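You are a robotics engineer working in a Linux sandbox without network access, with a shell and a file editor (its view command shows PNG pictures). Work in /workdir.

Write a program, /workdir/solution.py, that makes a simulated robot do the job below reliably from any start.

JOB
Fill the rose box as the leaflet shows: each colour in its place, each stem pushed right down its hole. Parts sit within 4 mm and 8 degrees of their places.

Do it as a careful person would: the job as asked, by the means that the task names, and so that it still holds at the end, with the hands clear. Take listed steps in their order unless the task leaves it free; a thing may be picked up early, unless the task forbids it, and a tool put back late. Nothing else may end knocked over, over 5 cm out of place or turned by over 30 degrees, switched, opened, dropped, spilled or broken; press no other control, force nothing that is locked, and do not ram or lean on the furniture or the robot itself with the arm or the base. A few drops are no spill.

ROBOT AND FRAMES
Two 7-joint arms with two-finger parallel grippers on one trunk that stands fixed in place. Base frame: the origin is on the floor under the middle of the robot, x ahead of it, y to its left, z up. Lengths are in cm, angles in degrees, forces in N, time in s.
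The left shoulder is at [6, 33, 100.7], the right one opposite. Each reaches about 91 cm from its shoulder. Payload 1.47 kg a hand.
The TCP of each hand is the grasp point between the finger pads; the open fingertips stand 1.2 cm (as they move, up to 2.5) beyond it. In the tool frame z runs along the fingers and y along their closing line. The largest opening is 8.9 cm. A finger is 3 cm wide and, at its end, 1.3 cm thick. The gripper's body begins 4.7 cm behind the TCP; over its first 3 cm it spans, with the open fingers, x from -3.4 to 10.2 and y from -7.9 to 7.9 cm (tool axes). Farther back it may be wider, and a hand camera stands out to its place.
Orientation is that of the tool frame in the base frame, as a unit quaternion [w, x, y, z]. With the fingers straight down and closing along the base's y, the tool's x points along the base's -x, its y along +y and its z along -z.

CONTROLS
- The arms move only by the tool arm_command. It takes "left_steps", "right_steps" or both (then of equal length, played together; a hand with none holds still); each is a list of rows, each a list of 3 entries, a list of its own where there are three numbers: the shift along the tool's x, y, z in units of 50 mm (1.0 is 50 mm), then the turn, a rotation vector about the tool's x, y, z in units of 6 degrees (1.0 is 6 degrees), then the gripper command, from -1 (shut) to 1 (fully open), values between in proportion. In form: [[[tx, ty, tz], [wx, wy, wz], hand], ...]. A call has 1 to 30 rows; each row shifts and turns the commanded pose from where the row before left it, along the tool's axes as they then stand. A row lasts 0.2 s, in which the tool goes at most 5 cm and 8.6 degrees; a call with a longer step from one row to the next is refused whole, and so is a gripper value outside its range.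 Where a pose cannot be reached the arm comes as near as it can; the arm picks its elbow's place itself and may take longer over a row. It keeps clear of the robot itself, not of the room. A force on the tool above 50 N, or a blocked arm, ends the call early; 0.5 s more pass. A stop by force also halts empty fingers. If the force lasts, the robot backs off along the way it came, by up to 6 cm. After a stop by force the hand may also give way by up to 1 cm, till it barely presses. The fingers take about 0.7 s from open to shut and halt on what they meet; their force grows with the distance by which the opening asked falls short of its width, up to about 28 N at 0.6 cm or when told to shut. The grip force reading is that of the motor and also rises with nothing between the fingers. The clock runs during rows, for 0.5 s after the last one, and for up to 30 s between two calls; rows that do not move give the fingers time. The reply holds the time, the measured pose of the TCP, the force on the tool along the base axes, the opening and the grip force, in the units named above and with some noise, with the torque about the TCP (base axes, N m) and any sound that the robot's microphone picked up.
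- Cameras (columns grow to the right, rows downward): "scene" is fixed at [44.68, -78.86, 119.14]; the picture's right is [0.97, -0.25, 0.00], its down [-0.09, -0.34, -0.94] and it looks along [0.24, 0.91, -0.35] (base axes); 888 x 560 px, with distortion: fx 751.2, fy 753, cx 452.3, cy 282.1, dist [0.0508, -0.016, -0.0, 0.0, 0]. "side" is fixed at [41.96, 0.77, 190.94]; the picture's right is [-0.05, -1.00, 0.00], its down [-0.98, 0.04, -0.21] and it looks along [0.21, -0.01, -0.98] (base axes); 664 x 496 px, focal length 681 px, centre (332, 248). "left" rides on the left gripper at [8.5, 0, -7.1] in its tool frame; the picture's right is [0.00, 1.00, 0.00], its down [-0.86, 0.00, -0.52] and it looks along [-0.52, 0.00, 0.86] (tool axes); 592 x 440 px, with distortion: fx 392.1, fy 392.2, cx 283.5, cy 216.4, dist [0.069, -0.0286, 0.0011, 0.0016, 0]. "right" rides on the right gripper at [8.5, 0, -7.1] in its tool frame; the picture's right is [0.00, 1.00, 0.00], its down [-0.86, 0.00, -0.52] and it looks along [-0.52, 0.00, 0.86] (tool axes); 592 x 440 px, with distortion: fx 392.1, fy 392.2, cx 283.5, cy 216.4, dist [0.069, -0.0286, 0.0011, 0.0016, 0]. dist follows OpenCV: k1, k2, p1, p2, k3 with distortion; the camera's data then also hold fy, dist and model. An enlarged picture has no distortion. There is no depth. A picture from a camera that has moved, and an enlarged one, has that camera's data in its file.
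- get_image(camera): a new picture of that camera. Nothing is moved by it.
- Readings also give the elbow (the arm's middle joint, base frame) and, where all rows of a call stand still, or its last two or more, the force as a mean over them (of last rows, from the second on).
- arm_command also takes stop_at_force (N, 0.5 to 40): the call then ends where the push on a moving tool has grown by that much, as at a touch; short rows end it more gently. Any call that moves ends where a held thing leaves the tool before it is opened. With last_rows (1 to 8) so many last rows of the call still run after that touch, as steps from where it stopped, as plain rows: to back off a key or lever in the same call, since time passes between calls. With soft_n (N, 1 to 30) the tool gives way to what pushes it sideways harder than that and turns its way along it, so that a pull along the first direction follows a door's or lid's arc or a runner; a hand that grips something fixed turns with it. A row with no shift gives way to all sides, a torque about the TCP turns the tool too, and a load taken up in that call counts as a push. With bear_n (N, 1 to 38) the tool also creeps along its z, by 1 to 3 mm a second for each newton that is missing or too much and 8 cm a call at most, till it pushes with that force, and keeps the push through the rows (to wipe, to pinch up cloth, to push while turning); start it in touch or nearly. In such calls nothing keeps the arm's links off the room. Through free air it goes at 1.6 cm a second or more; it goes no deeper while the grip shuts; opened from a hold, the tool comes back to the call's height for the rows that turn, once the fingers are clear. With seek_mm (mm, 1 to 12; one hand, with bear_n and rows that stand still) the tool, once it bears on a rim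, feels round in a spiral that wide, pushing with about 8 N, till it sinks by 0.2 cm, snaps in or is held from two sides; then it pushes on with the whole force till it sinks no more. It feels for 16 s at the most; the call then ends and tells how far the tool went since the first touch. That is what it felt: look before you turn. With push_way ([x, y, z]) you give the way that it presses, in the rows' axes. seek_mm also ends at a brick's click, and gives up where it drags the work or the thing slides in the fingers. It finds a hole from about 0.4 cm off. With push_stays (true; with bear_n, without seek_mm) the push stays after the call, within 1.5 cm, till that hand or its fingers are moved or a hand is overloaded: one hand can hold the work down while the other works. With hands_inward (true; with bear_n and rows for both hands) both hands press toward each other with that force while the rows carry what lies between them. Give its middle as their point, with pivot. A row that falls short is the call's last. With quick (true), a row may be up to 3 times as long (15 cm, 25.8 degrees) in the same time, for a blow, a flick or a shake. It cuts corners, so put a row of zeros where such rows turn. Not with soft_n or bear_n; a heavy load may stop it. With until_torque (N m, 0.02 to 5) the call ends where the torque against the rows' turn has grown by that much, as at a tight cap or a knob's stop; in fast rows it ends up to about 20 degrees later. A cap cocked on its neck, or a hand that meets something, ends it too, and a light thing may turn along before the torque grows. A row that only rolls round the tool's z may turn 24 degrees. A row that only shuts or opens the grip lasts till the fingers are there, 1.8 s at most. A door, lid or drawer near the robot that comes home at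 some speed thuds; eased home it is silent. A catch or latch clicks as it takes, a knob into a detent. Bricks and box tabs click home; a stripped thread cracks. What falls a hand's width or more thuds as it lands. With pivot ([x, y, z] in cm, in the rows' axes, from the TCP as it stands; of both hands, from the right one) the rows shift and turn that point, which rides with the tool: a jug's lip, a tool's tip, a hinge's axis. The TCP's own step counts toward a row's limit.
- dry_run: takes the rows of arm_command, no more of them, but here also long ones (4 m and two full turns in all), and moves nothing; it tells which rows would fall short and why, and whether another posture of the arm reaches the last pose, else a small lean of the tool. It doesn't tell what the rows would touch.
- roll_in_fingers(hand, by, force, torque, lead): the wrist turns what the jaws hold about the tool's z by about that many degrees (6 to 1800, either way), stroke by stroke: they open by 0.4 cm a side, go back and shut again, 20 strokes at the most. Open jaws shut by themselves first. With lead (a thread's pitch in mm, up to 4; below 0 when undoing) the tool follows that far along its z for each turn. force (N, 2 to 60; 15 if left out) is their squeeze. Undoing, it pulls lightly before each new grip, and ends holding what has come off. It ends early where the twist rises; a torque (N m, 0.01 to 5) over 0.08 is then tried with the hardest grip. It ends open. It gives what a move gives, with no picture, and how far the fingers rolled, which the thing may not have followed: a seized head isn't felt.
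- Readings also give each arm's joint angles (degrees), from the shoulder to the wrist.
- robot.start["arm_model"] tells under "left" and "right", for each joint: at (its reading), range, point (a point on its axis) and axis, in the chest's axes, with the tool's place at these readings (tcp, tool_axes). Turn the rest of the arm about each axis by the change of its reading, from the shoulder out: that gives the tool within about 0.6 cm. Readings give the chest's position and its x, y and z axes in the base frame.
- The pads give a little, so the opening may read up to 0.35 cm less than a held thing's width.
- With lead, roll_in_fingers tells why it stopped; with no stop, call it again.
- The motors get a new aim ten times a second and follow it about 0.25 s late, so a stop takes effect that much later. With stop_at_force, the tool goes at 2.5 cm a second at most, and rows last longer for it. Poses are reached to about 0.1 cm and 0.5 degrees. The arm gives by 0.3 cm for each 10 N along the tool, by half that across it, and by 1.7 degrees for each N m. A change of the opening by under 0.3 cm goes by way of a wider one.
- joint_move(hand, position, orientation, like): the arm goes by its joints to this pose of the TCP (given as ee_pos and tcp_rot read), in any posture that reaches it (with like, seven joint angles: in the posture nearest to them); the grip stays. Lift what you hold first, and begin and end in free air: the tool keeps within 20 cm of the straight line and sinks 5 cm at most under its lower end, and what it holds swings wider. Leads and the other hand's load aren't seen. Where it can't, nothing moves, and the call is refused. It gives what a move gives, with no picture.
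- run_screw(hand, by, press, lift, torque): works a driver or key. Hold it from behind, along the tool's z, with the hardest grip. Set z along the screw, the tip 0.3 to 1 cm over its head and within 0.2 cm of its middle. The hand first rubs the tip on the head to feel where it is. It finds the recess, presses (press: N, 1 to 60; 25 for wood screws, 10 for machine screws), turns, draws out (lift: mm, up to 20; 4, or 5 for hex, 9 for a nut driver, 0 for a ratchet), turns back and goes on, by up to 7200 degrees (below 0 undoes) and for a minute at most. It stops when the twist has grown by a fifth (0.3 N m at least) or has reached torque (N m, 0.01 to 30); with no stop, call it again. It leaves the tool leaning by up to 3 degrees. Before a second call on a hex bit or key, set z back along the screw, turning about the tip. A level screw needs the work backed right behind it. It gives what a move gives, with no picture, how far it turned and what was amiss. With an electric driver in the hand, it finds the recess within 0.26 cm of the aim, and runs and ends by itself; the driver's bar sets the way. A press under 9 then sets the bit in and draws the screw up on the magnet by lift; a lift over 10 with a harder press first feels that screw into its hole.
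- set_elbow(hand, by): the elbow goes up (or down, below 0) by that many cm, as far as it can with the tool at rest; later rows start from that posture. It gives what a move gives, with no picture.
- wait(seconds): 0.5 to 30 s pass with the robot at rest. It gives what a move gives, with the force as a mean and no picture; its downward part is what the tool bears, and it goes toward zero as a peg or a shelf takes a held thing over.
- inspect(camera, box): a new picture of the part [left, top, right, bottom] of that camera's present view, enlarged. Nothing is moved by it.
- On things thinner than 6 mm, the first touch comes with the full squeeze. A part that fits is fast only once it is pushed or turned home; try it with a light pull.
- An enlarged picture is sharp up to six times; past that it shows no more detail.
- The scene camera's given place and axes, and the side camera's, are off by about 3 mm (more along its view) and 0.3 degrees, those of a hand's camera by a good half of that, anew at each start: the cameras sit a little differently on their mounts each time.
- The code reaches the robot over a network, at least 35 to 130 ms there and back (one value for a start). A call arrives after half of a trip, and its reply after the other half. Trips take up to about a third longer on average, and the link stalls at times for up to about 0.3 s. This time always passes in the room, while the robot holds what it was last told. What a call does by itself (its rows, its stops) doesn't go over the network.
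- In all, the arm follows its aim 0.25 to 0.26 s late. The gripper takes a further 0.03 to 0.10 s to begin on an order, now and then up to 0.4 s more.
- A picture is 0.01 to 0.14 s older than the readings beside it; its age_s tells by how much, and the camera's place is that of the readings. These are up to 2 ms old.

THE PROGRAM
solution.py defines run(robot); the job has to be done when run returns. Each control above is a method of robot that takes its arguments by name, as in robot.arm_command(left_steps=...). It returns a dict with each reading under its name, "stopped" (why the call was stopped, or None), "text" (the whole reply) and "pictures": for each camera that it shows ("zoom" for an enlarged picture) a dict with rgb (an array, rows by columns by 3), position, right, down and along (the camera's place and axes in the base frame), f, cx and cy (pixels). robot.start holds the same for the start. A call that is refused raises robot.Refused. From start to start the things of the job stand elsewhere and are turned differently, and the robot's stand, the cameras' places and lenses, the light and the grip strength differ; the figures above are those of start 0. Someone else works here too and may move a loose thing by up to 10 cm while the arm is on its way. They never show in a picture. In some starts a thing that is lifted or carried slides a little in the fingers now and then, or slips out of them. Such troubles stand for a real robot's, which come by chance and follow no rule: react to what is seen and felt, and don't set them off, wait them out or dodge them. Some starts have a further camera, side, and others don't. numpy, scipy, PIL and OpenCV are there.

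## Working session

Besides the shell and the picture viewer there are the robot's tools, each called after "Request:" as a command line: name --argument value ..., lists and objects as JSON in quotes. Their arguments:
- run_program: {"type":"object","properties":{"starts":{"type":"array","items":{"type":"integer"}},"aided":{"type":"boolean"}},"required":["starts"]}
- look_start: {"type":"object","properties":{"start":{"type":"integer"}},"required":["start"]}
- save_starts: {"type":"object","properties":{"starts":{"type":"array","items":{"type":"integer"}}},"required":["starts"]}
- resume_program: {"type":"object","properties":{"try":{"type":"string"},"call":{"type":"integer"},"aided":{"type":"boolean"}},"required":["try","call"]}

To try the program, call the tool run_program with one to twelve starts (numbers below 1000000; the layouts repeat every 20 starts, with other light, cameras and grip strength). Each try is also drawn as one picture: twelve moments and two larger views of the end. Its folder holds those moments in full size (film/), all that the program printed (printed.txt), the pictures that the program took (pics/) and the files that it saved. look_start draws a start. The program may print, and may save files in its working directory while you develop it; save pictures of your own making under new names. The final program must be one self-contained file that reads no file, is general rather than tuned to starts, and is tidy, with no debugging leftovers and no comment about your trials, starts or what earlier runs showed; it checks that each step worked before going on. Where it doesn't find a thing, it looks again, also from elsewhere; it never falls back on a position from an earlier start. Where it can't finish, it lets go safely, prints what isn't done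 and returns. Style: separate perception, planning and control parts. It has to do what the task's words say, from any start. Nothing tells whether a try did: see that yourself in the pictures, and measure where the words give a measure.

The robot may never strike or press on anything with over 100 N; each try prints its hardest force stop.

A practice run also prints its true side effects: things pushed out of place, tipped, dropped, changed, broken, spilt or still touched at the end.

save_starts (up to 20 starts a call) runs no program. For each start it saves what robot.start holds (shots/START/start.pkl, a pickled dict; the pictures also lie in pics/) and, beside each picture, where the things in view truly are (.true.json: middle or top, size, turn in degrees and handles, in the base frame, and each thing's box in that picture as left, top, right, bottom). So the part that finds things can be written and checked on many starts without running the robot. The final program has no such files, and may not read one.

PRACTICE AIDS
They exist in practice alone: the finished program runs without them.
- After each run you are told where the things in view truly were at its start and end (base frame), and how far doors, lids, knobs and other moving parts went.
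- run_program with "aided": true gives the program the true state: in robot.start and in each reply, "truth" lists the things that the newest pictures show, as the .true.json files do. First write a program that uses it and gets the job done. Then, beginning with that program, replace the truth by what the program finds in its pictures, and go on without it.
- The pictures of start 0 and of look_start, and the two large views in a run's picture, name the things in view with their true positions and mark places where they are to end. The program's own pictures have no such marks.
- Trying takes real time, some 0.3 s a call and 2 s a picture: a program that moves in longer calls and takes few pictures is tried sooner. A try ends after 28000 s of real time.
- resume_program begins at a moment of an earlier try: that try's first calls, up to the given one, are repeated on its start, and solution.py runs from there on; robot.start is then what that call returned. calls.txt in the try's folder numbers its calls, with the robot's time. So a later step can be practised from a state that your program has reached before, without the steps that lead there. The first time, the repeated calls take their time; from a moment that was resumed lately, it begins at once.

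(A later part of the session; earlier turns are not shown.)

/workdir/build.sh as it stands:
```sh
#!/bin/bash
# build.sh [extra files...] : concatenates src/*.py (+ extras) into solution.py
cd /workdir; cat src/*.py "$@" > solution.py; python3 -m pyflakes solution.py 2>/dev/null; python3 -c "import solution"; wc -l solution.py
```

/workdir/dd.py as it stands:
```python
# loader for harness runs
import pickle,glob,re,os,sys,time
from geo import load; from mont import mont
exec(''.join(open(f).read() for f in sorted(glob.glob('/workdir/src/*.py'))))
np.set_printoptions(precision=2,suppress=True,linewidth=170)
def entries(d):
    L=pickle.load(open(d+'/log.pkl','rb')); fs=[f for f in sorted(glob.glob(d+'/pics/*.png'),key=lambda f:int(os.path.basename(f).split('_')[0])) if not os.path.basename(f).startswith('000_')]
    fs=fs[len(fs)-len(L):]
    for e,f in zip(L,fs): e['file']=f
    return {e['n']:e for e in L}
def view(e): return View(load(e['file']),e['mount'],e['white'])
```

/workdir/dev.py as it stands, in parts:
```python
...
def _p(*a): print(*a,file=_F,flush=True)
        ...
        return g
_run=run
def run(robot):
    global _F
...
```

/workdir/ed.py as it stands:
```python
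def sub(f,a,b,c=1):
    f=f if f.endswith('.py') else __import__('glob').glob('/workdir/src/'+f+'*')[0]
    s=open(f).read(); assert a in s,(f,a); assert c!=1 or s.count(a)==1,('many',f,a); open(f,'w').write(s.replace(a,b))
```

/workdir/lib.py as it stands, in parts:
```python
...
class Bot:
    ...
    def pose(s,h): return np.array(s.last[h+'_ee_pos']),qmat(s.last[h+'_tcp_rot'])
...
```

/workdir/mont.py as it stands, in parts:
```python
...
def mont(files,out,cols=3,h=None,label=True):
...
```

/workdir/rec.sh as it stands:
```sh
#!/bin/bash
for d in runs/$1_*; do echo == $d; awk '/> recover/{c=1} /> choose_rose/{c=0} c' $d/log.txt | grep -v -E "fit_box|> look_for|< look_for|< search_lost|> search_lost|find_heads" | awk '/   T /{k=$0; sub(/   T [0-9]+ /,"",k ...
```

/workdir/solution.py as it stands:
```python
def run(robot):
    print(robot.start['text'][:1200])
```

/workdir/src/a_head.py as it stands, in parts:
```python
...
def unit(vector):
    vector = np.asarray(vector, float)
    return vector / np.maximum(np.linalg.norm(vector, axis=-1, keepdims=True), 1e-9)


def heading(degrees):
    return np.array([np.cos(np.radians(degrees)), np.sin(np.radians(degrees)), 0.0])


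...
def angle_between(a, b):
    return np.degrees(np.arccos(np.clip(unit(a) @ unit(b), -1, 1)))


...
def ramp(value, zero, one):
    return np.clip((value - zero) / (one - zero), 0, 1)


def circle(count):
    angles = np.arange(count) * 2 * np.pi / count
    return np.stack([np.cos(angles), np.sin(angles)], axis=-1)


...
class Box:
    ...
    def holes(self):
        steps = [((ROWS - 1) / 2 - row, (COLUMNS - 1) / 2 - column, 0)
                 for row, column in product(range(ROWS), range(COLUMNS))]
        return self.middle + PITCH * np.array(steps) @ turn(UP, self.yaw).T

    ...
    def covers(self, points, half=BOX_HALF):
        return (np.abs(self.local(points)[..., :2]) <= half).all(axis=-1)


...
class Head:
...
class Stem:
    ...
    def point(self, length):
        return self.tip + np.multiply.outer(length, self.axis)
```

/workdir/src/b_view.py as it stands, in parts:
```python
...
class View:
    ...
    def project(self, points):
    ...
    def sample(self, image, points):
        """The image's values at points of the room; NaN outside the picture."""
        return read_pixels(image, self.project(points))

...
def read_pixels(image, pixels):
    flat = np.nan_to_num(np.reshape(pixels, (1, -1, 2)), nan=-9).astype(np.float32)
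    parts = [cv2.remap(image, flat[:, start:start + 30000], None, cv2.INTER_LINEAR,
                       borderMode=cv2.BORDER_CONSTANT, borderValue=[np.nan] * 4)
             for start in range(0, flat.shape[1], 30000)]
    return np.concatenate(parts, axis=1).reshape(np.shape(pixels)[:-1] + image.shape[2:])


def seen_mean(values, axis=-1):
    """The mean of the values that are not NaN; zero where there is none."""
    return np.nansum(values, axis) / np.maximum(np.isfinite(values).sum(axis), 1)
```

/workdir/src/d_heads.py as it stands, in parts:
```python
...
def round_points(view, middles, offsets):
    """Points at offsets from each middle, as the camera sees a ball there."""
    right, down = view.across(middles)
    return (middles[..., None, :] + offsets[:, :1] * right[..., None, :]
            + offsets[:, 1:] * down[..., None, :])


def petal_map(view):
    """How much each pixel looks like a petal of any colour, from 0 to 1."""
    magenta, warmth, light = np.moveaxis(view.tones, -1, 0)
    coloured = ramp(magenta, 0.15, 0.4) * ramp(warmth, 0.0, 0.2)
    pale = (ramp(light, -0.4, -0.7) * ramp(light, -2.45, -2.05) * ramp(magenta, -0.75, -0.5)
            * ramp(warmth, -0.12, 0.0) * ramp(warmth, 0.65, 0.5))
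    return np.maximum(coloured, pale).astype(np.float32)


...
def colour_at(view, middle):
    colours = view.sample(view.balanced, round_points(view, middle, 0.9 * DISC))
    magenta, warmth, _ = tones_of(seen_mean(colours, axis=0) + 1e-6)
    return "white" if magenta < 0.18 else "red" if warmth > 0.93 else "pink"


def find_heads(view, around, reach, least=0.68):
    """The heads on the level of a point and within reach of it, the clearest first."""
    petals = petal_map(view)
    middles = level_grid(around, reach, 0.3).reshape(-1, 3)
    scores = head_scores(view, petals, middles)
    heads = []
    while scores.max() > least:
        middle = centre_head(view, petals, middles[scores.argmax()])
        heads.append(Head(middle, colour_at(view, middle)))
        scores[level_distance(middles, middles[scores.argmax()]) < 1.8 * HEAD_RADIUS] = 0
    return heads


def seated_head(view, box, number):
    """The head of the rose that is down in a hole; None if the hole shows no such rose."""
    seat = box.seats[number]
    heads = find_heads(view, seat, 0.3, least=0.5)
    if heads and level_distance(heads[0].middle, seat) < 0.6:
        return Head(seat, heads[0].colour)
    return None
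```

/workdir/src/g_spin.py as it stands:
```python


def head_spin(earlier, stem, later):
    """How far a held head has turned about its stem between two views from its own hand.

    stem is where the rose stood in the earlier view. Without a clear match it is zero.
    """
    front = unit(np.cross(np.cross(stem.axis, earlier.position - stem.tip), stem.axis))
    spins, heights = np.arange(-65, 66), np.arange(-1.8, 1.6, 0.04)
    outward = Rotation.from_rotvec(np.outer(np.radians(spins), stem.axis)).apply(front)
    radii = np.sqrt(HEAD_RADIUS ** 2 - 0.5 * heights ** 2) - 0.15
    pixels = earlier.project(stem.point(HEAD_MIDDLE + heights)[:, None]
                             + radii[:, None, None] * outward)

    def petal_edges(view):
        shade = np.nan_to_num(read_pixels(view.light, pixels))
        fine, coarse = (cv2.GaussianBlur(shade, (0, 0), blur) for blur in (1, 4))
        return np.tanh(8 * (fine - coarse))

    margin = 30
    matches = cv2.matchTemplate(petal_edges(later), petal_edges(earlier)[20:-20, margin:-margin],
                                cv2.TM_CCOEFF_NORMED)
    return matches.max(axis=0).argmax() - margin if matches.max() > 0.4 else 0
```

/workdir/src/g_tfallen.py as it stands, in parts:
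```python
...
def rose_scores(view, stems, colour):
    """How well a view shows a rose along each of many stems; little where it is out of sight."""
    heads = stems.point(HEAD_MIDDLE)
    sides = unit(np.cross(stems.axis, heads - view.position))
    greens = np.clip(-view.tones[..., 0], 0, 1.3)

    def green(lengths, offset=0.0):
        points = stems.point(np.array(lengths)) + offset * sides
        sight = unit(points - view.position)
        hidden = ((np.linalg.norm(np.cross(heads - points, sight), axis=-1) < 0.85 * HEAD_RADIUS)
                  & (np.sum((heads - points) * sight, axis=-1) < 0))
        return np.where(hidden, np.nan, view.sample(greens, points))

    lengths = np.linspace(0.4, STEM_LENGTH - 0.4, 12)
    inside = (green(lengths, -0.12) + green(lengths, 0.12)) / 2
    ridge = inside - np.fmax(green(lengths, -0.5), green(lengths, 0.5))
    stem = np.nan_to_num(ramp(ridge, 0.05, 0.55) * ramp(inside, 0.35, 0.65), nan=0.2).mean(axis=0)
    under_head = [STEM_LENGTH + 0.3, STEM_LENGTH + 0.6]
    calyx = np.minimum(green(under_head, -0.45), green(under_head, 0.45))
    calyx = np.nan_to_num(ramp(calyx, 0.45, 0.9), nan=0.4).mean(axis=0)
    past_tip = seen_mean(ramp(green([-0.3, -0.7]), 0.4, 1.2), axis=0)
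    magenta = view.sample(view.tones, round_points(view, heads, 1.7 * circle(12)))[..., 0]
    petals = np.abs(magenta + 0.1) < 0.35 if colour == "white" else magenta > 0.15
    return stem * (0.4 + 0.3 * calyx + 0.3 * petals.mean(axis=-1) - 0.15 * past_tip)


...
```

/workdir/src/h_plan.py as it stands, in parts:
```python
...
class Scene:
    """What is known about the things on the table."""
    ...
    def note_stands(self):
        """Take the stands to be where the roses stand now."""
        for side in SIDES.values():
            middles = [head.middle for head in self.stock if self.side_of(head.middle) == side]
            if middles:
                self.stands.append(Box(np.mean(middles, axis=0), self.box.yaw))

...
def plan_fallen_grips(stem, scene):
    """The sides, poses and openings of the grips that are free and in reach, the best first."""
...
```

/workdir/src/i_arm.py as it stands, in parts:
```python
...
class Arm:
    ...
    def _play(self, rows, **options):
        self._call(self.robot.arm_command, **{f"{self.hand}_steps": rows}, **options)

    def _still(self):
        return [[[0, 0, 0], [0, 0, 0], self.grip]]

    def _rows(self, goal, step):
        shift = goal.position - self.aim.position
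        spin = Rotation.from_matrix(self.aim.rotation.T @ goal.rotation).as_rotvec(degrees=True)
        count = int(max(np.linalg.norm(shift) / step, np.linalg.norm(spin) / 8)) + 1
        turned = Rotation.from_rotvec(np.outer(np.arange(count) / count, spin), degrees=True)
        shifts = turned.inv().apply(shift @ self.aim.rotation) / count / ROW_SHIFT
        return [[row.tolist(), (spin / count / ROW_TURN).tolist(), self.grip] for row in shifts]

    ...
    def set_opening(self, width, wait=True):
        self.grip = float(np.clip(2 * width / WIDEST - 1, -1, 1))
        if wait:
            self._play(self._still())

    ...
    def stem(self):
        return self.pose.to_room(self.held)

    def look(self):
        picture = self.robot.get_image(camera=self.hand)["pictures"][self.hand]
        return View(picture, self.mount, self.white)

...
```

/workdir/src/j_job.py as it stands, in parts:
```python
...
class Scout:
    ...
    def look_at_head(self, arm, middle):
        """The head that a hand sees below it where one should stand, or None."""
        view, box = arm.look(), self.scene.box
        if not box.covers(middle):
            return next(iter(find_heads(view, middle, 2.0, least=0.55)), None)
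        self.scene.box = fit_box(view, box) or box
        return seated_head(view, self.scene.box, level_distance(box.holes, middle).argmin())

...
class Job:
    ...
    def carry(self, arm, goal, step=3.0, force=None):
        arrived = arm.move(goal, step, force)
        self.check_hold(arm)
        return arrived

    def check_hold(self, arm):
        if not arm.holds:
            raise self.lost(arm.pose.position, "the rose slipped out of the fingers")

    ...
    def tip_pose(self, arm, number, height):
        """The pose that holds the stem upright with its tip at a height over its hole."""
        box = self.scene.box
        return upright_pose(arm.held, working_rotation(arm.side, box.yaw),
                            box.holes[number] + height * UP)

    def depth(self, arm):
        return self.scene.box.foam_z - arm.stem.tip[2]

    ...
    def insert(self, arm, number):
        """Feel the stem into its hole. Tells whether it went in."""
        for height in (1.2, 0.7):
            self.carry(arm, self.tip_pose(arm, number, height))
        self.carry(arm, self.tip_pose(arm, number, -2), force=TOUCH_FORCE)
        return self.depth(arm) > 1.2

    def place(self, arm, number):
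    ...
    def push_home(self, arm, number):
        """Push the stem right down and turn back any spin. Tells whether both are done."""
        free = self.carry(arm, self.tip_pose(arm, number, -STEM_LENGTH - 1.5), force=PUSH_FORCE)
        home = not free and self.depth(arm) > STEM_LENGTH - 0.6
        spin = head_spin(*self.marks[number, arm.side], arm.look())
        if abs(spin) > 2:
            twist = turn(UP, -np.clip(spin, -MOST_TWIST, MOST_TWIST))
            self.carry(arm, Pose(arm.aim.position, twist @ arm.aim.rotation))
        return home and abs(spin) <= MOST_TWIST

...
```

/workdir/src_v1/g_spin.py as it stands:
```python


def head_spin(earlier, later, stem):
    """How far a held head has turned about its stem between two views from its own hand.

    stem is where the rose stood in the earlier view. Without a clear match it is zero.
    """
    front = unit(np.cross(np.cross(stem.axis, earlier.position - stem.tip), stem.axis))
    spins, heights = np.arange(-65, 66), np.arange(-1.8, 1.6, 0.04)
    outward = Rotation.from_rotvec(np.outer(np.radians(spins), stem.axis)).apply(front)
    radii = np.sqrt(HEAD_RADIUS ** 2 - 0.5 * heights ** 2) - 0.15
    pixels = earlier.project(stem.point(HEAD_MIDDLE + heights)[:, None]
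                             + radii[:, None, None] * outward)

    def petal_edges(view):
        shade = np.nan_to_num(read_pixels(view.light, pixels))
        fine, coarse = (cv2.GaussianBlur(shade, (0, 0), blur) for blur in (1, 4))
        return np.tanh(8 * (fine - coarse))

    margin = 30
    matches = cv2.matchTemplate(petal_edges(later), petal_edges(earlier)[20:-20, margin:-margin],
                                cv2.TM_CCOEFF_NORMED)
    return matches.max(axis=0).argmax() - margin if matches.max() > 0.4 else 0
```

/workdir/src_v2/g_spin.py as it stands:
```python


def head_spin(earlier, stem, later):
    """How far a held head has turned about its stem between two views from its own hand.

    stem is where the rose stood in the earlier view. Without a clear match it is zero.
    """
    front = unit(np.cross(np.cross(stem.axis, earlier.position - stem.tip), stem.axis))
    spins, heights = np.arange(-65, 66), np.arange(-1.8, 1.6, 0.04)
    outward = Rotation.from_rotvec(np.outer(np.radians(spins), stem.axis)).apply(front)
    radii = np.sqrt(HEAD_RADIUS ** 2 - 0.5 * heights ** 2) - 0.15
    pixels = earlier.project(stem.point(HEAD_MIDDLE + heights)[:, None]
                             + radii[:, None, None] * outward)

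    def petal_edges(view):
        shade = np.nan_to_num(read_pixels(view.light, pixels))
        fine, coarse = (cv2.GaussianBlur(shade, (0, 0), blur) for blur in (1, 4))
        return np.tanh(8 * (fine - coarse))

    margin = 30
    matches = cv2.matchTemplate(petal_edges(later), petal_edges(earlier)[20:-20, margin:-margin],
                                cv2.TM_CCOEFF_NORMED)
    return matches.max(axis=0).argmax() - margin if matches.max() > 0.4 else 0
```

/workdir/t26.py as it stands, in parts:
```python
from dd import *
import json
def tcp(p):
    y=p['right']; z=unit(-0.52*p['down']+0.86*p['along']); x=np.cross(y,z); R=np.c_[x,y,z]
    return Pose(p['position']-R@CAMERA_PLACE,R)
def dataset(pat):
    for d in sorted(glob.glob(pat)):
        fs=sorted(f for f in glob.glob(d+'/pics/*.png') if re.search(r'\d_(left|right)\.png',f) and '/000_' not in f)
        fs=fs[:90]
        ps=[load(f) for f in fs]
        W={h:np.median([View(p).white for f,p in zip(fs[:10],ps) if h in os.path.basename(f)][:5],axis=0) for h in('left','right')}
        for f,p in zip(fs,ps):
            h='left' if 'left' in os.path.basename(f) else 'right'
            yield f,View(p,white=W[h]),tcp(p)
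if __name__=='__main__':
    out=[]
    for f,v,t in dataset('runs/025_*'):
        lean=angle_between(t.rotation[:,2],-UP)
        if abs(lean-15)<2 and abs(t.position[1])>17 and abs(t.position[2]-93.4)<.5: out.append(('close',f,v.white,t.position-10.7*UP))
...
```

```bash
cd /workdir && awk '/^DROPPED/{c++} c>=3' runs/024_start11/log.txt | head -24 | cut -c1-170; grep -n "   T " runs/024_start11/log.txt | tail -3; grep -B4 -n "^DROPPED" runs/024_start11/log.txt | tail -6 | cut -c1-150; grep -A22 -E "> hand_over" runs/024_start2/log.txt | head -40 | cut -c1-170
```

```text
DROPPED
<! bring_over Trouble('the rose slipped out of the fingers')
> free_hands []
298 l arm_c 402.7 [65.95, 15.64, 96.0] F [-0.1, 0.3, 0.9] op 0.0 21.7 j 152.2  heard: thud
299 l arm_c 404.1 [65.94, 15.64, 95.91] F [-1.1, 0.1, -0.6] op 8.88 0.1 j 152.2 
300 r arm_c 405.0 [56.15, -6.95, 95.99] F [0.0, 0.2, 0.1] op 8.83 0.1 j 130.7 
301 r arm_c 405.8 [56.16, -6.97, 96.02] F [-0.4, 0.4, 0.4] op 8.83 0.0 j 130.7 
> recover [4]
> search_lost [[65.95 15.55 92.25] pink]
> look_for_fallen [Stem[65.95 15.55 85.96][-0. -0.]z-1.00 pink]
302 r arm_c 407.3 [56.19, -6.94, 99.99] F [-0.3, -0.4, 0.8] op 8.83 0.1 j 134.3 
303 r joint 408.7 [50.02, -30.07, 103.08] F [-0.4, -0.8, -0.5] op 8.83 0.1 j [-16.6, -15.8, 13.7, 125.5, 17.4, 60.8, 122.8] 
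304 l arm_c 410.5 [60.01, 19.63, 95.92] F [0.1, 0.0, 0.4] op 8.88 0.1 j 153.3 
   T 305 [('p', [61.8, 15.4, 4.5], -86.0, 180)]
306 l arm_c 411.9 [62.0, 23.66, 95.86] F [0.3, 0.1, 0.0] op 8.88 0.1 j 121.1 
   T 307 [('p', [61.8, 15.4, 4.5], -86.0, 180)]
308 l arm_c 413.1 [63.98, 17.57, 95.97] F [0.5, 0.5, -0.2] op 8.88 0.0 j 140.4 
   T 309 [('p', [61.8, 15.4, 4.5], -86.0, 180)]
   ~ find_fallen [[View#305 View#307 View#309]] -> None
> count_all []
310 l arm_c 417.3 [68.65, 7.58, 97.0] F [0.4, 0.0, 0.2] op 8.88 0.0 j 159.2 
   T 311 [('p', [61.8, 15.4, 4.5], -86.0, 180)]
   ~ fit_box [View#311] -> Box[69.66  0.14 80.96]/4.3
312 l arm_c 419.5 [64.02, 26.26, 101.92] F [0.3, -0.6, 0.1] op 8.88 0.0 j 140.5 
1002:   T 708 [('p', [61.8, 15.4, 4.5], -86.0, 180)]
1005:   T 710 [('p', [61.8, 15.4, 4.5], -86.0, 180)]
1008:   T 712 [('p', [61.8, 15.4, 4.5], -86.0, 180)]
--
462-294 l arm_c 397.8 [71.57, 27.86, 92.13] F [-0.3, 0.0, 0.0] op 4.44 28.0 j 138.8 
463-295 l arm_c 399.5 [65.92, 15.5, 92.24] F [0.9, 0.5, -0.8] op 4.44 27.7 j 152.5 
464-296 l arm_c 400.4 [65.95, 15.55, 92.24] F [0.0, -0.3, 0.2] op 5.81 0.2 j 152.4 
465-297 l arm_c 401.6 [65.95, 15.55, 92.25] F [0.3, 0.2, 0.0] op 0.0 21.7 j 152.4  heard: thud
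466:DROPPED
> hand_over [right]
170 l arm_c 217.7 [50.03, 30.04, 103.0] F [-0.4, 0.5, -0.3] op 8.88 0.1 j 122.1 
171 REFUSED joint_move it found no way there; nothing moved
172 r joint 220.7 [50.03, -29.94, 103.02] F [0.8, -0.2, -0.1] op 0.59 26.9 j [-18.1, -15.7, 15.3, 125.3, 17.7, 61.1, 122.7] 
173 REFUSED joint_move it found no way there; nothing moved
174 l arm_c 222.1 [48.41, 31.74, 111.53] F [-0.4, -0.1, -1.4] op 8.88 0.2 j 122.3 
<! hand_over Trouble('the other hand did not get the rose')
<! recover Trouble('the other hand did not get the rose')
> free_hands []
175 l arm_c 222.9 [48.42, 31.73, 111.54] F [0.1, -0.4, -0.6] op 8.88 0.0 j 122.3 
> put_down [right]
176 l joint 223.9 [50.03, 29.96, 102.96] F [0.5, 0.2, 0.4] op 8.88 0.1 j [-19.0, -15.5, 16.0, 125.0, 18.0, 61.5, 122.3] 
177 r joint 226.8 [56.79, -15.46, 100.08] F [-0.3, 0.6, -0.4] op 0.59 26.6 j [17.2, 19.2, 2.2, 85.3, -0.7, 83.6, 11.5] 
178 r arm_c 233.4 [56.93, -15.47, 85.51] F [0.0, 1.4, -0.2] op 0.59 26.6 j 10.9 
179 r arm_c 235.4 [57.04, -15.49, 83.08] F [0.9, 0.2, 0.2] op 0.59 27.3 j 10.9 FORCE
> let_go [right]
180 r arm_c 236.4 [57.04, -15.49, 83.07] F [-0.5, -0.6, 0.2] op 2.41 0.1 j 10.9 
181 r arm_c 239.1 [57.0, -15.57, 94.15] F [0.0, -0.7, 0.5] op 2.41 0.1 j 10.9 
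182 r arm_c 240.1 [56.98, -15.58, 95.93] F [0.4, 0.2, -1.0] op 2.41 0.0 j 10.9 
183 r arm_c 241.4 [56.99, -15.58, 95.94] F [-1.0, -0.5, -0.3] op 8.88 0.1 j 10.9 
> recover [3]
> search_lost [[ 57.04 -15.49  83.08] pink]
> look_for_fallen [Stem[ 57.04 -15.49  86.04][-0. -0.]z-1.00 pink]
--
> hand_over [right]
203 l arm_c 280.6 [50.0, 30.0, 103.02] F [0.4, 0.2, 1.5] op 8.88 0.1 j 122.2 
204 r joint 283.8 [63.78, -4.09, 101.78] F [-0.7, -0.2, -1.0] op 0.58 27.0 j [-18.7, 40.7, 30.4, 95.2, 84.1, 78.1, 47.5] 
205 r arm_c 284.8 [63.77, -4.09, 101.75] F [0.5, -0.1, -0.1] op 0.58 27.2 j 47.5 
206 l joint 287.0 [63.66, 12.3, 102.82] F [-0.1, 0.1, 0.8] op 8.88 0.1 j [-43.9, 49.2, 54.1, 97.1, 64.8, 71.6, 53.4] 
207 l arm_c 288.1 [63.55, 8.34, 103.31] F [1.1, 0.0, -0.2] op 8.88 0.1 j 52.5 
208 l arm_c 290.9 [63.63, 3.39, 103.93] F [0.3, 0.7, -0.2] op 8.88 0.0 j 51.8 
209 l arm_c 292.9 [63.68, 3.35, 103.95] F [0.9, -1.0, 1.2] op 4.43 25.5 j 51.7 
210 r arm_c 293.9 [63.83, -4.08, 101.72] F [0.1, -1.0, -0.8] op 2.41 0.0 j 47.2 
211 r arm_c 295.4 [63.7, -13.09, 100.76] F [-0.9, -0.2, 1.1] op 2.41 0.0 j 48.0 
212 r joint 297.6 [50.01, -30.0, 102.97] F [-1.0, -0.4, 0.0] op 2.41 0.2 j [-21.2, -15.9, 17.9, 125.4, 18.9, 61.3, 121.8] 
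< hand_over left
213 l joint 300.6 [66.47, 12.37, 99.15] F [-0.4, 0.4, -0.4] op 4.43 26.4 j [22.1, 16.3, -7.5, 100.9, 24.6, 41.6, 132.6] 
214 r arm_c 302.3 [53.34, -19.61, 94.43] F [0.0, 0.2, -0.2] op 8.88 0.0 j 103.0 
> bring_over [left 3]
> carry_height [[66.59 12.09 90.88] [70.02 -9.52 81.04]]
```

```bash
cd /workdir && python3 - <<'E'
from ed import sub
s=open('src/g_spin.py').read()
new='''

def head_shift(earlier, stem, later):
    """How far a held head has spun about its stem, and slid along it, between two views.

    Both views are from the hand that holds it; stem is where the rose stood in the earlier one.
    None if the head is not found again.
    """
    front = unit(np.cross(np.cross(stem.axis, earlier.position - stem.tip), stem.axis))
    step = 0.04
    spins, heights = np.arange(-65, 66), np.arange(-1.8, 1.6, step)
    outward = Rotation.from_rotvec(np.outer(np.radians(spins), stem.axis)).apply(front)
    radii = np.sqrt(HEAD_RADIUS ** 2 - 0.5 * heights ** 2) - 0.15
    pixels = earlier.project(stem.point(HEAD_MIDDLE + heights)[:, None]
                             + radii[:, None, None] * outward)

    def petal_edges(view):
        shade = np.nan_to_num(read_pixels(view.light, pixels))
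        fine, coarse = (cv2.GaussianBlur(shade, (0, 0), blur) for blur in (1, 4))
        return np.tanh(8 * (fine - coarse))

    rows, columns = 20, 30
    middle_part = petal_edges(earlier)[rows:-rows, columns:-columns]
    matches = cv2.matchTemplate(petal_edges(later), middle_part, cv2.TM_CCOEFF_NORMED)
    row, column = np.unravel_index(matches.argmax(), matches.shape)
    return (column - columns, (row - rows) * step, matches.max())
'''
open('/tmp/hs.py','w').write(new)
E
cat > t29.py <<'E'
from t26 import *
exec(open('/tmp/hs.py').read())
prev={}; R=[]
for f,v,t in dataset('runs/02[56]_*'):
    lean=angle_between(t.rotation[:,2],-UP); h=f.split('_')[-1]
    if abs(lean-15)<8 and abs(t.position[1])<12:
        if abs(t.position[2]-92.3)<1: prev[h]=(f,v,t)
        elif t.position[2]<86 and h in prev:
            f0,v0,t0=prev.pop(h); st=Stem(t0.position-9.2*UP,UP)
            r=head_shift(v0,st,v); R.append((r[2],r[0],r[1],f[5:],colour_at(v0,st.point(7.5)),seen_mean(v.sample(v.light,round_points(v,t.position-1.7*UP,DISC)))))
R.sort()
for r in R[:14]: print(np.round(r[:3],2),*r[3:])
A=np.array([r[:3] for r in R[1:]]); print(len(R),np.percentile(A,[0,5,50,95,100],axis=0))
E
python3 t29.py; cat runs/018*/log.txt runs/026*/log.txt | grep -A1 "> push_home" | grep arm_c | awk '{gsub(/[\[\],]/,"");print $7}' | sort -n | awk '{a[NR]=$1} END{print NR,a[1],a[int(NR*.05)],a[int(NR/2)],a[int(NR*.95)],a[NR]}'
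```

```text
[ 0.21 30.    0.04] 025_start43/pics/173_right.png red -1.5752274513244628
[0.38 0.   0.04] 025_start35/pics/102_right.png white -1.6852029800415038
[0.41 1.   0.08] 025_start36/pics/308_left.png pink -1.472402572631836
[0.41 0.   0.04] 025_start42/pics/074_left.png red -1.9938833236694335
[0.42 0.   0.04] 025_start38/pics/124_right.png pink -1.694403839111328
[ 0.45 -1.    0.08] 025_start35/pics/216_left.png white -1.4263175964355468
[0.47 0.   0.04] 025_start35/pics/126_right.png pink -1.699483871459961
[0.47 0.   0.08] 025_start35/pics/050_left.png pink -1.6578990936279296
[ 0.48 -1.    0.08] 026_start43/pics/048_left.png pink -1.6085170745849608
[ 0.48 -1.    0.08] 025_start38/pics/172_right.png red -1.791794204711914
[ 0.48 -1.    0.04] 025_start43/pics/049_left.png pink -1.6229190826416016
[ 0.48 -1.    0.04] 025_start36/pics/073_left.png red -2.212056350708008
[ 0.5  -1.    0.04] 026_start36/pics/047_left.png pink -1.6173587799072267
[0.5  0.   0.04] 025_start35/pics/076_left.png red -2.1197269439697264
109 [[  0.38 -10.    -0.04]
 [  0.47  -1.     0.  ]
 [  0.64   0.     0.04]
 [  0.86   1.     0.08]
 [  0.91   1.     0.08]]
113 84.9 85.05 85.19 85.34 86.58
```

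```bash
cd /workdir && cat > t30.py <<'E'
from t26 import *
prev={}; R=[]
OFF=np.array(list(product(np.linspace(-.9,.9,7),np.linspace(-1.7,-.9,5))))
ims=[]
for f,v,t in dataset('runs/02[56]_*'):
    lean=angle_between(t.rotation[:,2],-UP); h=f.split('_')[-1]
    if abs(lean-15)<8 and abs(t.position[1])<12:
        if abs(t.position[2]-92.3)<1: prev[h]=(f,v,t)
        elif t.position[2]<86 and h in prev:
            f0,v0,t0=prev.pop(h); st=Stem(t0.position-9.2*UP,UP)
            px=v0.project(round_points(v0,st.point(7.5),OFF))
            px2=v0.project(round_points(v0,st.point(5.5),OFF))
            a,b=(np.median(read_pixels(x.tones,px)[:,0]) for x in(v0,v)); c=np.median(read_pixels(v0.tones,px2)[:,0])
            R.append((b-a,a,b,c-a,f[5:],colour_at(v0,st.point(7.5))))
            if len(ims)<6:
                i=v0.rgb[...,::-1].copy()
                for p in px: cv2.circle(i,tuple(int(q) for q in p),1,(0,255,255),-1)
                for p in px2: cv2.circle(i,tuple(int(q) for q in p),1,(255,255,0),-1)
                ims.append(i)
R.sort()
for c in('white','pink','red'):
    A=np.array([r[:4] for r in R if r[5]==c]); print(c,len(A)); print(np.percentile(A,[0,10,50,100],axis=0))
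mont(ims,'m.png',3,300)
E
python3 t30.py
```

```text
white 26
[[-0.23 -0.16 -0.39 -0.52]
 [-0.21 -0.13 -0.34 -0.51]
 [-0.17 -0.1  -0.27 -0.45]
 [-0.06 -0.05 -0.12 -0.37]]
pink 57
[[-0.36  0.55  0.34 -2.24]
 [-0.26  0.6   0.4  -1.45]
 [-0.19  0.8   0.63 -1.37]
 [-0.03  1.66  1.42 -1.02]]
red 26
[[-2.34  1.2  -0.56 -2.43]
 [-0.49  1.5   1.16 -2.37]
 [-0.31  1.67  1.28 -2.24]
 [-0.07  1.82  1.54 -1.75]]
```

View /workdir/m.png

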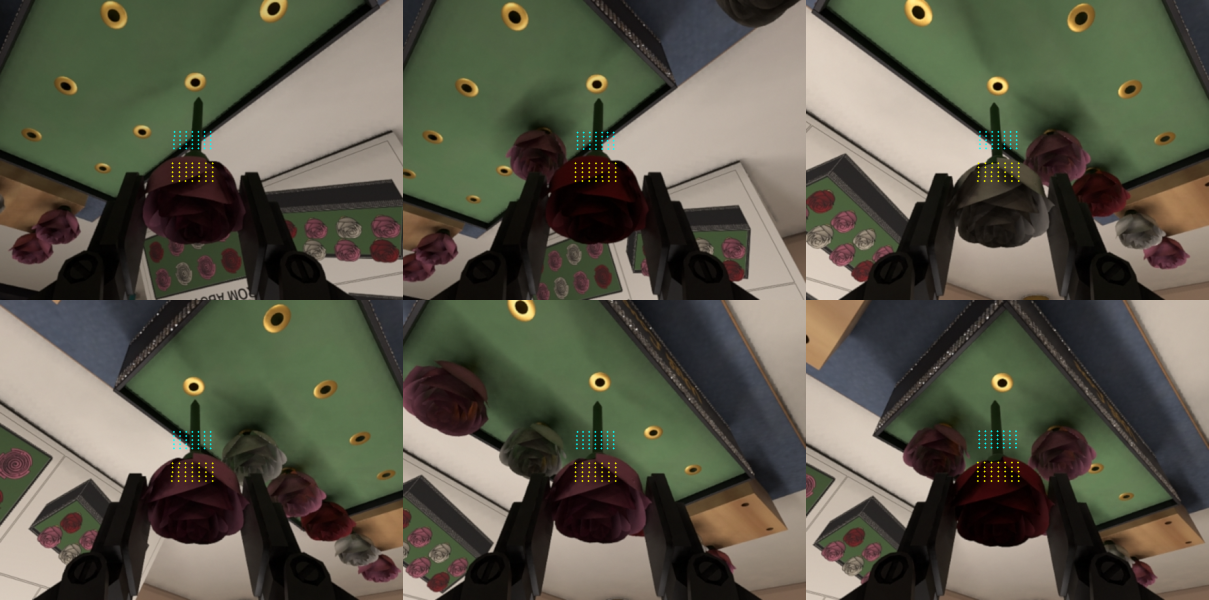

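```bash
cd /workdir && python3 - <<'E'
from ed import sub
sub('g_spin','''

def head_spin(earlier''','''

def head_in_place(view, stem, hole):
    """Whether a held head shows where it should. The foam does, once it has ridden up."""
    petals = round_points(view, stem.point(HEAD_MIDDLE - 1.7), 0.35 * DISC)
    foam = round_points(view, hole, 1.4 * circle(12))
    head_tone, foam_tone = (np.median(view.sample(view.tones, points)[:, 0])
                            for points in (petals, foam))
    return not head_tone < foam_tone + 0.15


def head_spin(earlier''')
sub('j_','''        return self.depth(arm) > 1.2
''','''        hole = self.scene.box.holes[number]
        return self.depth(arm) > 1.2 and head_in_place(arm.look(), arm.stem, hole)
''')
sub('j_','STEM_LENGTH - 0.6','STEM_LENGTH - 0.4')
sub('d_','def petal_map(view):','def petal_map(view, darkest):')
sub('d_','''    pale = (ramp(light, -0.4, -0.7) * ramp(light, -2.45, -2.05) * ramp(magenta, -0.75, -0.5)
            * ramp(warmth, -0.12, 0.0) * ramp(warmth, 0.65, 0.5))
''','''    pale = (ramp(light, -0.4, -0.7) * ramp(light, darkest, darkest + 0.4)
            * ramp(magenta, -0.75, -0.5) * ramp(warmth, -0.12, 0.0) * ramp(warmth, 0.65, 0.5))
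''')
sub('d_','''def find_heads(view, around, reach, least=0.68):
    """The heads on the level of a point and within reach of it, the clearest first."""
    petals = petal_map(view)
''','''def find_heads(view, around, reach, expected=False):
    """The heads on the level of a point and within reach of it, the clearest first.

    A head that is expected there may be less clear, and darker in the hand's shadow.
    """
    least, darkest = (0.5, -2.9) if expected else (0.68, -2.45)
    petals = petal_map(view, darkest)
''')
sub('d_','0.3, least=0.5)','0.3, expected=True)')
sub('j_','2.0, least=0.55)','2.0, expected=True)')
s=open('dev.py').read()
s=s.replace("_run=run\n","""_hip=head_in_place
def head_in_place(view,stem,hole):
    a,b=(np.median(view.sample(view.tones,p)[:,0]) for p in(round_points(view, stem.point(HEAD_MIDDLE - 1.7), 0.35 * DISC),round_points(view, hole, 1.4 * circle(12))))
    r=_hip(view,stem,hole); _p('   HIP %.2f %.2f %.2f'%(a-b,a,b),r); return r
_run=run
""")
open('dev.py','w').write(s)
E
cat > x7.py <<'E'

# deliberate miss with a loose grip, so that the head rides up
_D={'todo':{0,2,7,5}}
_ins=Job.insert
def _ins2(self,arm,number):
    if number not in _D['todo']: return _ins(self,arm,number)
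    _D['todo'].discard(number)
    arm.held=Stem(arm.held.tip+np.array([.55,0,0])@arm.pose.rotation*(1 if number%2 else -1),arm.held.axis)
    for height in (1.2,0.5,0.0): self.carry(arm,self.tip_pose(arm,number,height))
    g=2*(arm.opening+.04)/WIDEST-1
    arm.grip=g; arm._play(arm._still()*2)
    rows=arm._rows(self.tip_pose(arm,number,-2),.5); arm._play(rows+[[[0,0,0],[0,0,0],-1]],stop_at_force=12); arm.aim=arm.pose
    arm.set_opening(0); self.check_hold(arm)
    r=self.depth(arm) > 1.2 and head_in_place(arm.look(), arm.stem, self.scene.box.holes[number])
    print('ride',number+1,round(self.depth(arm),2),r); return r
Job.insert=_ins2
E
./build.sh dev.py x7.py
```

```text
1616 solution.py
```

Request:
run_program --starts '[36,43]' --aided true

```text
start 36: the program ran to its end; ended at 563 s after 480 calls; force stops 0; side effects: none; picture: runs/029_start36/film.png
truly, at the start (base frame, cm): rose box middle [65.4, -0.7, 78.3], turned -93.0 degrees; red rose middle [60.0, -28.0, 79.7], turned -93.0 degrees; pink rose middle [62.5, 19.4, 79.7], turned -93.0 degrees; white rose middle [70.5, 19.0, 79.7], turned -93.0 degrees; pink rose middle [68.3, -20.9, 79.7], turned -93.0 degrees; pink rose middle [70.8, 26.5, 79.7], turned -93.0 degrees; white rose middle [60.4, -20.5, 79.7], turned -93.0 degrees; pink rose middle [68.0, -28.4, 79.7], turned -93.0 degrees; red rose middle [62.9, 26.9, 79.7], turned -93.0 degrees
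truly, at the end (base frame, cm): rose box middle [65.4, -0.7, 78.3], turned -93.0 degrees; red rose middle [69.2, 8.7, 80.5], turned -93.0 degrees; pink rose middle [68.9, 2.3, 80.5], turned -93.0 degrees; white rose middle [68.4, -4.1, 80.5], turned -76.0 degrees; pink rose middle [68.2, -10.5, 80.5], turned -93.0 degrees; pink rose middle [62.7, 9.0, 80.5], turned -94.0 degrees; white rose middle [62.3, -11.6, 85.5], turned 12.0 degrees; pink rose middle [62.0, -3.8, 80.5], turned -93.0 degrees; red rose middle [81.0, -6.8, 75.8], turned -168.0 degrees; flower stand middle [64.2, -24.4, 77.5], turned -93.0 degrees; flower stand middle [66.6, 22.9, 77.5], turned -93.0 degrees; rose box project board middle [65.4, -0.7, 74.4], turned -93.0 degrees
Hole 1: the rose slipped out of the fingers.
Hole 1: the fallen rose is out of the fingers' reach.
Hole 3: the rose slipped out of the fingers.
Hole 3: the fallen rose is out of the fingers' reach.
Hole 3: the rose slipped out of the fingers.
Hole 3: the fallen rose is out of the fingers' reach.
Hole 3: no white rose was found.
Hole 8: the fallen rose is out of the fingers' reach.
Hole 8: no red rose was found.
Hole 6: the fallen rose is out of the fingers' reach.
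Hole 6: no white rose was found.
Hole 3: the fallen rose is out of the fingers' reach.
Hole 3: no white rose was found.
Hole 8: the fallen rose is out of the fingers' reach.
Hole 8: no red rose was found.
Hole 6: the fallen rose is out of the fingers' reach.
Hole 6: no white rose was found.
Not done: holes 3, 6, 8

start 43: the program ran to its end; ended at 531 s after 422 calls; force stops 0; side effects: none; picture: runs/029_start43/film.png
truly, at the start (base frame, cm): rose box middle [65.7, 0.1, 78.3], turned -90.0 degrees; red rose middle [61.9, -27.4, 79.7], turned -90.0 degrees; pink rose middle [61.6, 20.1, 79.7], turned -90.0 degrees; white rose middle [69.6, 20.2, 79.7], turned -90.0 degrees; pink rose middle [69.8, -19.8, 79.7], turned -90.0 degrees; pink rose middle [69.6, 27.7, 79.7], turned -90.0 degrees; white rose middle [61.8, -19.9, 79.7], turned -90.0 degrees; pink rose middle [69.9, -27.3, 79.7], turned -90.0 degrees; red rose middle [61.6, 27.6, 79.7], turned -90.0 degrees; flower stand middle [65.6, 23.9, 77.5], turned -90.0 degrees; rose box project board middle [65.7, 0.1, 74.4], turned -90.0 degrees
truly, at the end (base frame, cm): rose box middle [65.7, 0.2, 78.3], turned -90.0 degrees; red rose middle [68.9, 9.8, 80.5], turned -90.0 degrees; pink rose middle [69.0, 3.4, 80.5], turned -87.0 degrees; white rose middle [69.0, -3.0, 80.5], turned -90.0 degrees; pink rose middle [69.1, -9.5, 80.5], turned -90.0 degrees; pink rose middle [62.5, 9.7, 80.5], turned -90.0 degrees; white rose middle [59.2, -10.8, 85.3], turned 16.0 degrees; pink rose middle [62.6, -3.1, 80.5], turned -90.0 degrees; red rose middle [83.6, -3.4, 75.8], turned 5.0 degrees; flower stand middle [65.6, 23.9, 77.5], turned -90.0 degrees; flower stand middle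 [65.9, -23.7, 77.5], turned -90.0 degrees; rose box project board middle [65.7, 0.1, 74.4], turned -90.0 degrees
Hole 1: the rose slipped out of the fingers.
Hole 1: the fallen rose is out of the fingers' reach.
Hole 3: the rose slipped out of the fingers.
Hole 3: the fallen rose is out of the fingers' reach.
Hole 8: the fallen rose is out of the fingers' reach.
Hole 8: no red rose was found.
Hole 6: the fallen rose is out of the fingers' reach.
Hole 6: no white rose was found.
Hole 8: the fallen rose is out of the fingers' reach.
Hole 8: no red rose was found.
Hole 6: the fallen rose is out of the fingers' reach.
Hole 6: no white rose was found.
Not done: holes 6, 8
```

```bash
cd /workdir && ./rec.sh 029 | grep -v -E "None$|count_all" | cut -c1-190 | head -70; grep -h HIP runs/029*/log.txt | tr '\n' ' '
```

```text
== runs/029_start36
> recover [0]
   T 71 [('r', [81.0, -6.8, 75.8], -168.0, 83)]
   ff 71 Stem[81.44 -7.15 76.58][ 31.8 -40.1]z-0.45
   ff 79 Stem[84.09 -9.76 74.62][-39.6  38.7]z0.26
<! pick_fallen Trouble("the fallen rose is out of the fingers' reach")
> recover [2]
   T 147 [('w', [62.3, -11.6, 85.5], 12.0, 180), ('r', [81.0, -6.8, 75.8], -168.0, 83)]
   ff 147 Stem[80.57 -6.05 75.82][ 39.1 -40.1]z-0.21
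   ff 153 Stem[80.41 -6.   75.88][ 32.5 -47.2]z-0.04
<! pick_fallen Trouble("the fallen rose is out of the fingers' reach")
> recover [2]
   ff 195 Stem[80.34 -6.12 76.04][ 37.6 -42.3]z-0.15
   ff 201 Stem[80.92 -5.66 75.15][ 20.9 -52. ]z0.21
<! pick_fallen Trouble("the fallen rose is out of the fingers' reach")
> recover [7]
   ff 278 Stem[84.13 -9.85 74.45][-38.3  40. ]z0.26
   ff 284 Stem[84.16 -9.72 74.51][-39.6  38.4]z0.27
<! pick_fallen Trouble("the fallen rose is out of the fingers' reach")
> recover [5]
   ff 313 Stem[82.79 -5.9  72.98][  3.3 -46.6]z0.58
   ff 319 Stem[80.43 -6.06 75.91][ 32.6 -47. ]z-0.05
<! pick_fallen Trouble("the fallen rose is out of the fingers' reach")
> recover [2]
   ff 374 Stem[82.56 -5.99 73.43][  3.  -47.2]z0.57
   ff 380 Stem[80.59 -5.96 75.64][ 32.3 -47.3]z-0.03
<! pick_fallen Trouble("the fallen rose is out of the fingers' reach")
> recover [7]
   ff 410 Stem[84.13 -9.9  74.55][-38.3  40.3]z0.24
   ff 416 Stem[84.12 -9.75 74.58][-39.5  38.7]z0.26
<! pick_fallen Trouble("the fallen rose is out of the fingers' reach")
> recover [5]
   ff 446 Stem[82.43 -6.03 73.59][  3.2 -47.2]z0.57
   ff 452 Stem[81.05 -5.54 74.93][ 20.9 -51.7]z0.23
<! pick_fallen Trouble("the fallen rose is out of the fingers' reach")
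== runs/029_start43
> recover [0]
   T 72 [('r', [83.6, -3.4, 75.8], 5.0, 83)]
   ff 88 Stem[84.79 -7.41 75.07][-16.6  53.5]z0.21
   ff 96 Stem[84.26 -7.71 75.64][-8.5 56.5]z0.07
<! pick_fallen Trouble("the fallen rose is out of the fingers' reach")
> recover [2]
   T 164 [('w', [59.3, -10.8, 85.3], 16.0, 146), ('r', [83.6, -3.4, 75.8], 5.0, 83)]
   ff 164 Stem[83.99 -2.24 75.48][ -1.  -57.1]z0.09
   ff 170 Stem[84.26 -2.31 74.92][ -5.  -55.3]z0.25
<! pick_fallen Trouble("the fallen rose is out of the fingers' reach")
> recover [7]
   T 259 [('w', [59.3, -10.8, 85.3], 16.0, 145), ('r', [83.6, -3.4, 75.8], 5.0, 83)]
   ff 259 Stem[84.27 -7.82 75.82][-7.8 56.7]z0.05
   ff 265 Stem[84.42 -7.53 75.45][-8.4 56.6]z0.07
<! pick_fallen Trouble("the fallen rose is out of the fingers' reach")
> recover [5]
   ff 295 Stem[83.37 -2.54 76.17][  2.6 -56.6]z0.14
   ff 299 Stem[83.7  -2.46 75.69][  5.2 -57. ]z0.03
<! pick_fallen Trouble("the fallen rose is out of the fingers' reach")
> recover [7]
   T 352 [('w', [59.2, -10.8, 85.3], 16.0, 145), ('r', [83.6, -3.4, 75.8], 5.0, 83)]
   ff 352 Stem[84.1  -7.85 76.1 ][-6.2 57. ]z0.01
   ff 358 Stem[84.16 -7.63 75.83][-5.2 57.1]z-0.01
<! pick_fallen Trouble("the fallen rose is out of the fingers' reach")
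> recover [5]
   ff 387 Stem[84.97 -7.39 74.66][-17.5  51.5]z0.32
   ff 393 Stem[83.87 -2.42 75.41][ -3.1 -55.8]z0.22
<! pick_fallen Trouble("the fallen rose is out of the fingers' reach")
   HIP 1.08 0.50 -0.58 True    HIP 1.95 1.38 -0.57 True    HIP 1.46 0.86 -0.59 True    HIP 1.44 0.84 -0.60 True    HIP 1.32 0.78 -0.54 True    HIP 1.10 0.53 -0.57 True    HIP 1.92 1.36 -0.56 True    HIP 0.31 -0.26 -0.57 True    HIP 1.42 0.85 -0.57 True    HIP 1.33 0.77 -0.56 True    HIP 1.29 0.77 -0.53 True 
```

View /workdir/runs/029_start43/film.png

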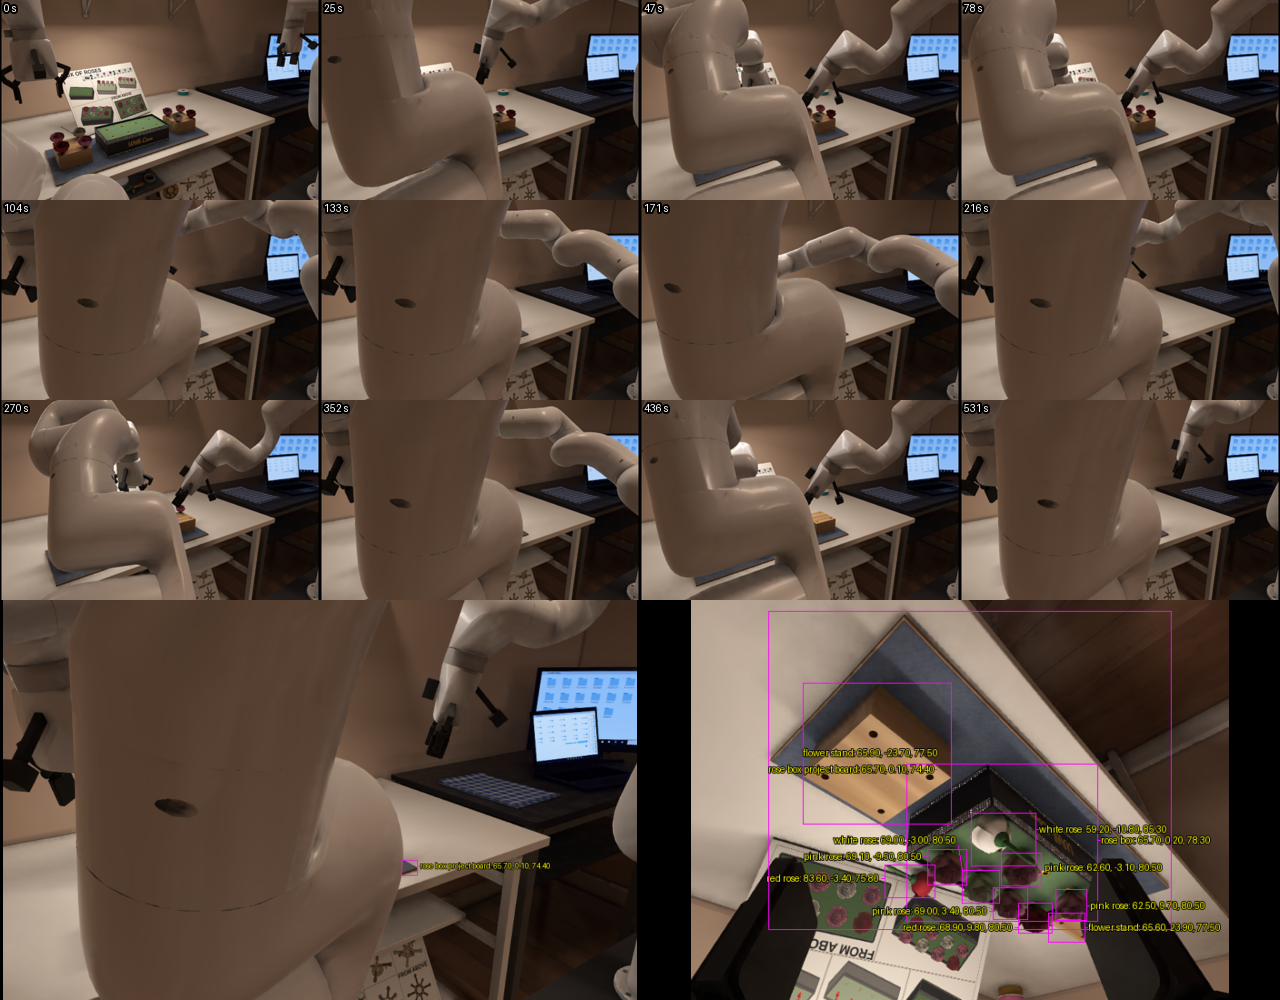

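```bash
cd /workdir && cat > t31.py <<'E'
from dd import *
def scene_at(x,k):
    box=Box(np.array([x,0,81.]),0); sc=Scene(box,box); sc.open_holes=list(FILLING_ORDER[k:])
    sc.stock=[Head(np.array([x+a,s*(23.7+b),82.7]),'red') for s in(1,-1) for a in(4,-4) for b in(3.75,-3.75)]
    sc.note_stands(); sc.stock=sc.stock[1:4]+sc.stock[5:]
    return sc
def lying(x,y,h,bx):
    z=74.8 if abs(x-bx)<10.5 and abs(y)<31 else 74
    a=heading(h)*np.cos(np.radians(15))+UP*np.sin(np.radians(15))
    return Stem(np.array([x,y,z+2.2])-7.5*a,a)
def free(st,sc):
    P=st.point(np.linspace(0,9,10)); r=np.array([.3]*6+[2,2.3,2.3,1.5])
    return not any(b.covers(p,h+q) for p,q in zip(P,r) for b,h in[(sc.box,BOX_HALF)]+[(s,STAND_HALF) for s in sc.stands])
if __name__=='__main__':
    bx=67; sc=scene_at(bx,2)
    t=time.time()
    for x in (52,56,78,81,84,87):
        row=[]
        for y in (0,8,16,24,32,40):
            S=[lying(x,y,h,bx) for h in range(0,360,45)]; S=[s for s in S if free(s,sc)]
            row.append('%d/%d'%(sum(bool(plan_fallen_grips(s,sc)) for s in S),len(S)))
        print(x,row)
    print(time.time()-t)
E
python3 t31.py; grep -h "   T " runs/01[3-7]*/log.txt runs/02[3-4]*/log.txt runs/029*/log.txt | grep -o "('[a-z]', \[[^]]*\], [^)]*)" | tr -d "[](),'" | awk '$4<86 && $6>15 {printf "%s %d %d %d t%d\n",$1,$2,$3,$4,$6/10}' | sort | uniq -c | awk '$1>2{printf "%s(%s,%s,%s,%s) ",$2,$3,$4,$5,$6}'
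```

```text
52 ['4/8', '4/8', '6/8', '6/8', '7/8', '7/8']
56 ['3/5', '3/5', '4/6', '3/5', '5/7', '6/8']
78 ['0/5', '0/5', '0/6', '0/5', '1/7', '3/8']
81 ['0/7', '0/7', '0/8', '0/8', '0/8', '2/8']
84 ['0/8', '0/8', '0/8', '0/8', '1/8', '1/8']
87 ['0/8', '0/8', '0/8', '0/8', '1/8', '1/8']
89.1346390247345
p(56,-15,79,t18) p(60,7,85,t14) p(61,-4,82,t8) p(61,10,85,t18) p(61,15,4,t18) p(61,15,79,t18) p(61,7,85,t14) p(62,-1,85,t18) p(62,-7,85,t14) p(62,1,85,t18) p(64,0,85,t18) p(65,-16,76,t8) p(68,-15,78,t2) p(69,-1,85,t14) p(71,-16,76,t8) p(75,15,79,t18) p(82,-57,75,t8) p(84,-24,75,t8) p(85,-23,75,t8) r(60,17,77,t9) r(61,16,76,t7) r(62,-15,78,t2) r(62,2,82,t8) r(63,16,79,t18) r(64,15,76,t7) r(65,15,76,t8) r(67,-15,78,t2) r(74,-16,79,t14) r(81,-6,75,t8) r(83,-16,79,t14) r(83,-3,75,t8) w(56,13,79,t14) w(59,-10,85,t14) w(60,3,85,t18) w(61,2,85,t13) w(62,-11,85,t18) w(65,0,85,t14) w(72,17,76,t8) w(81,7,75,t8) 
```

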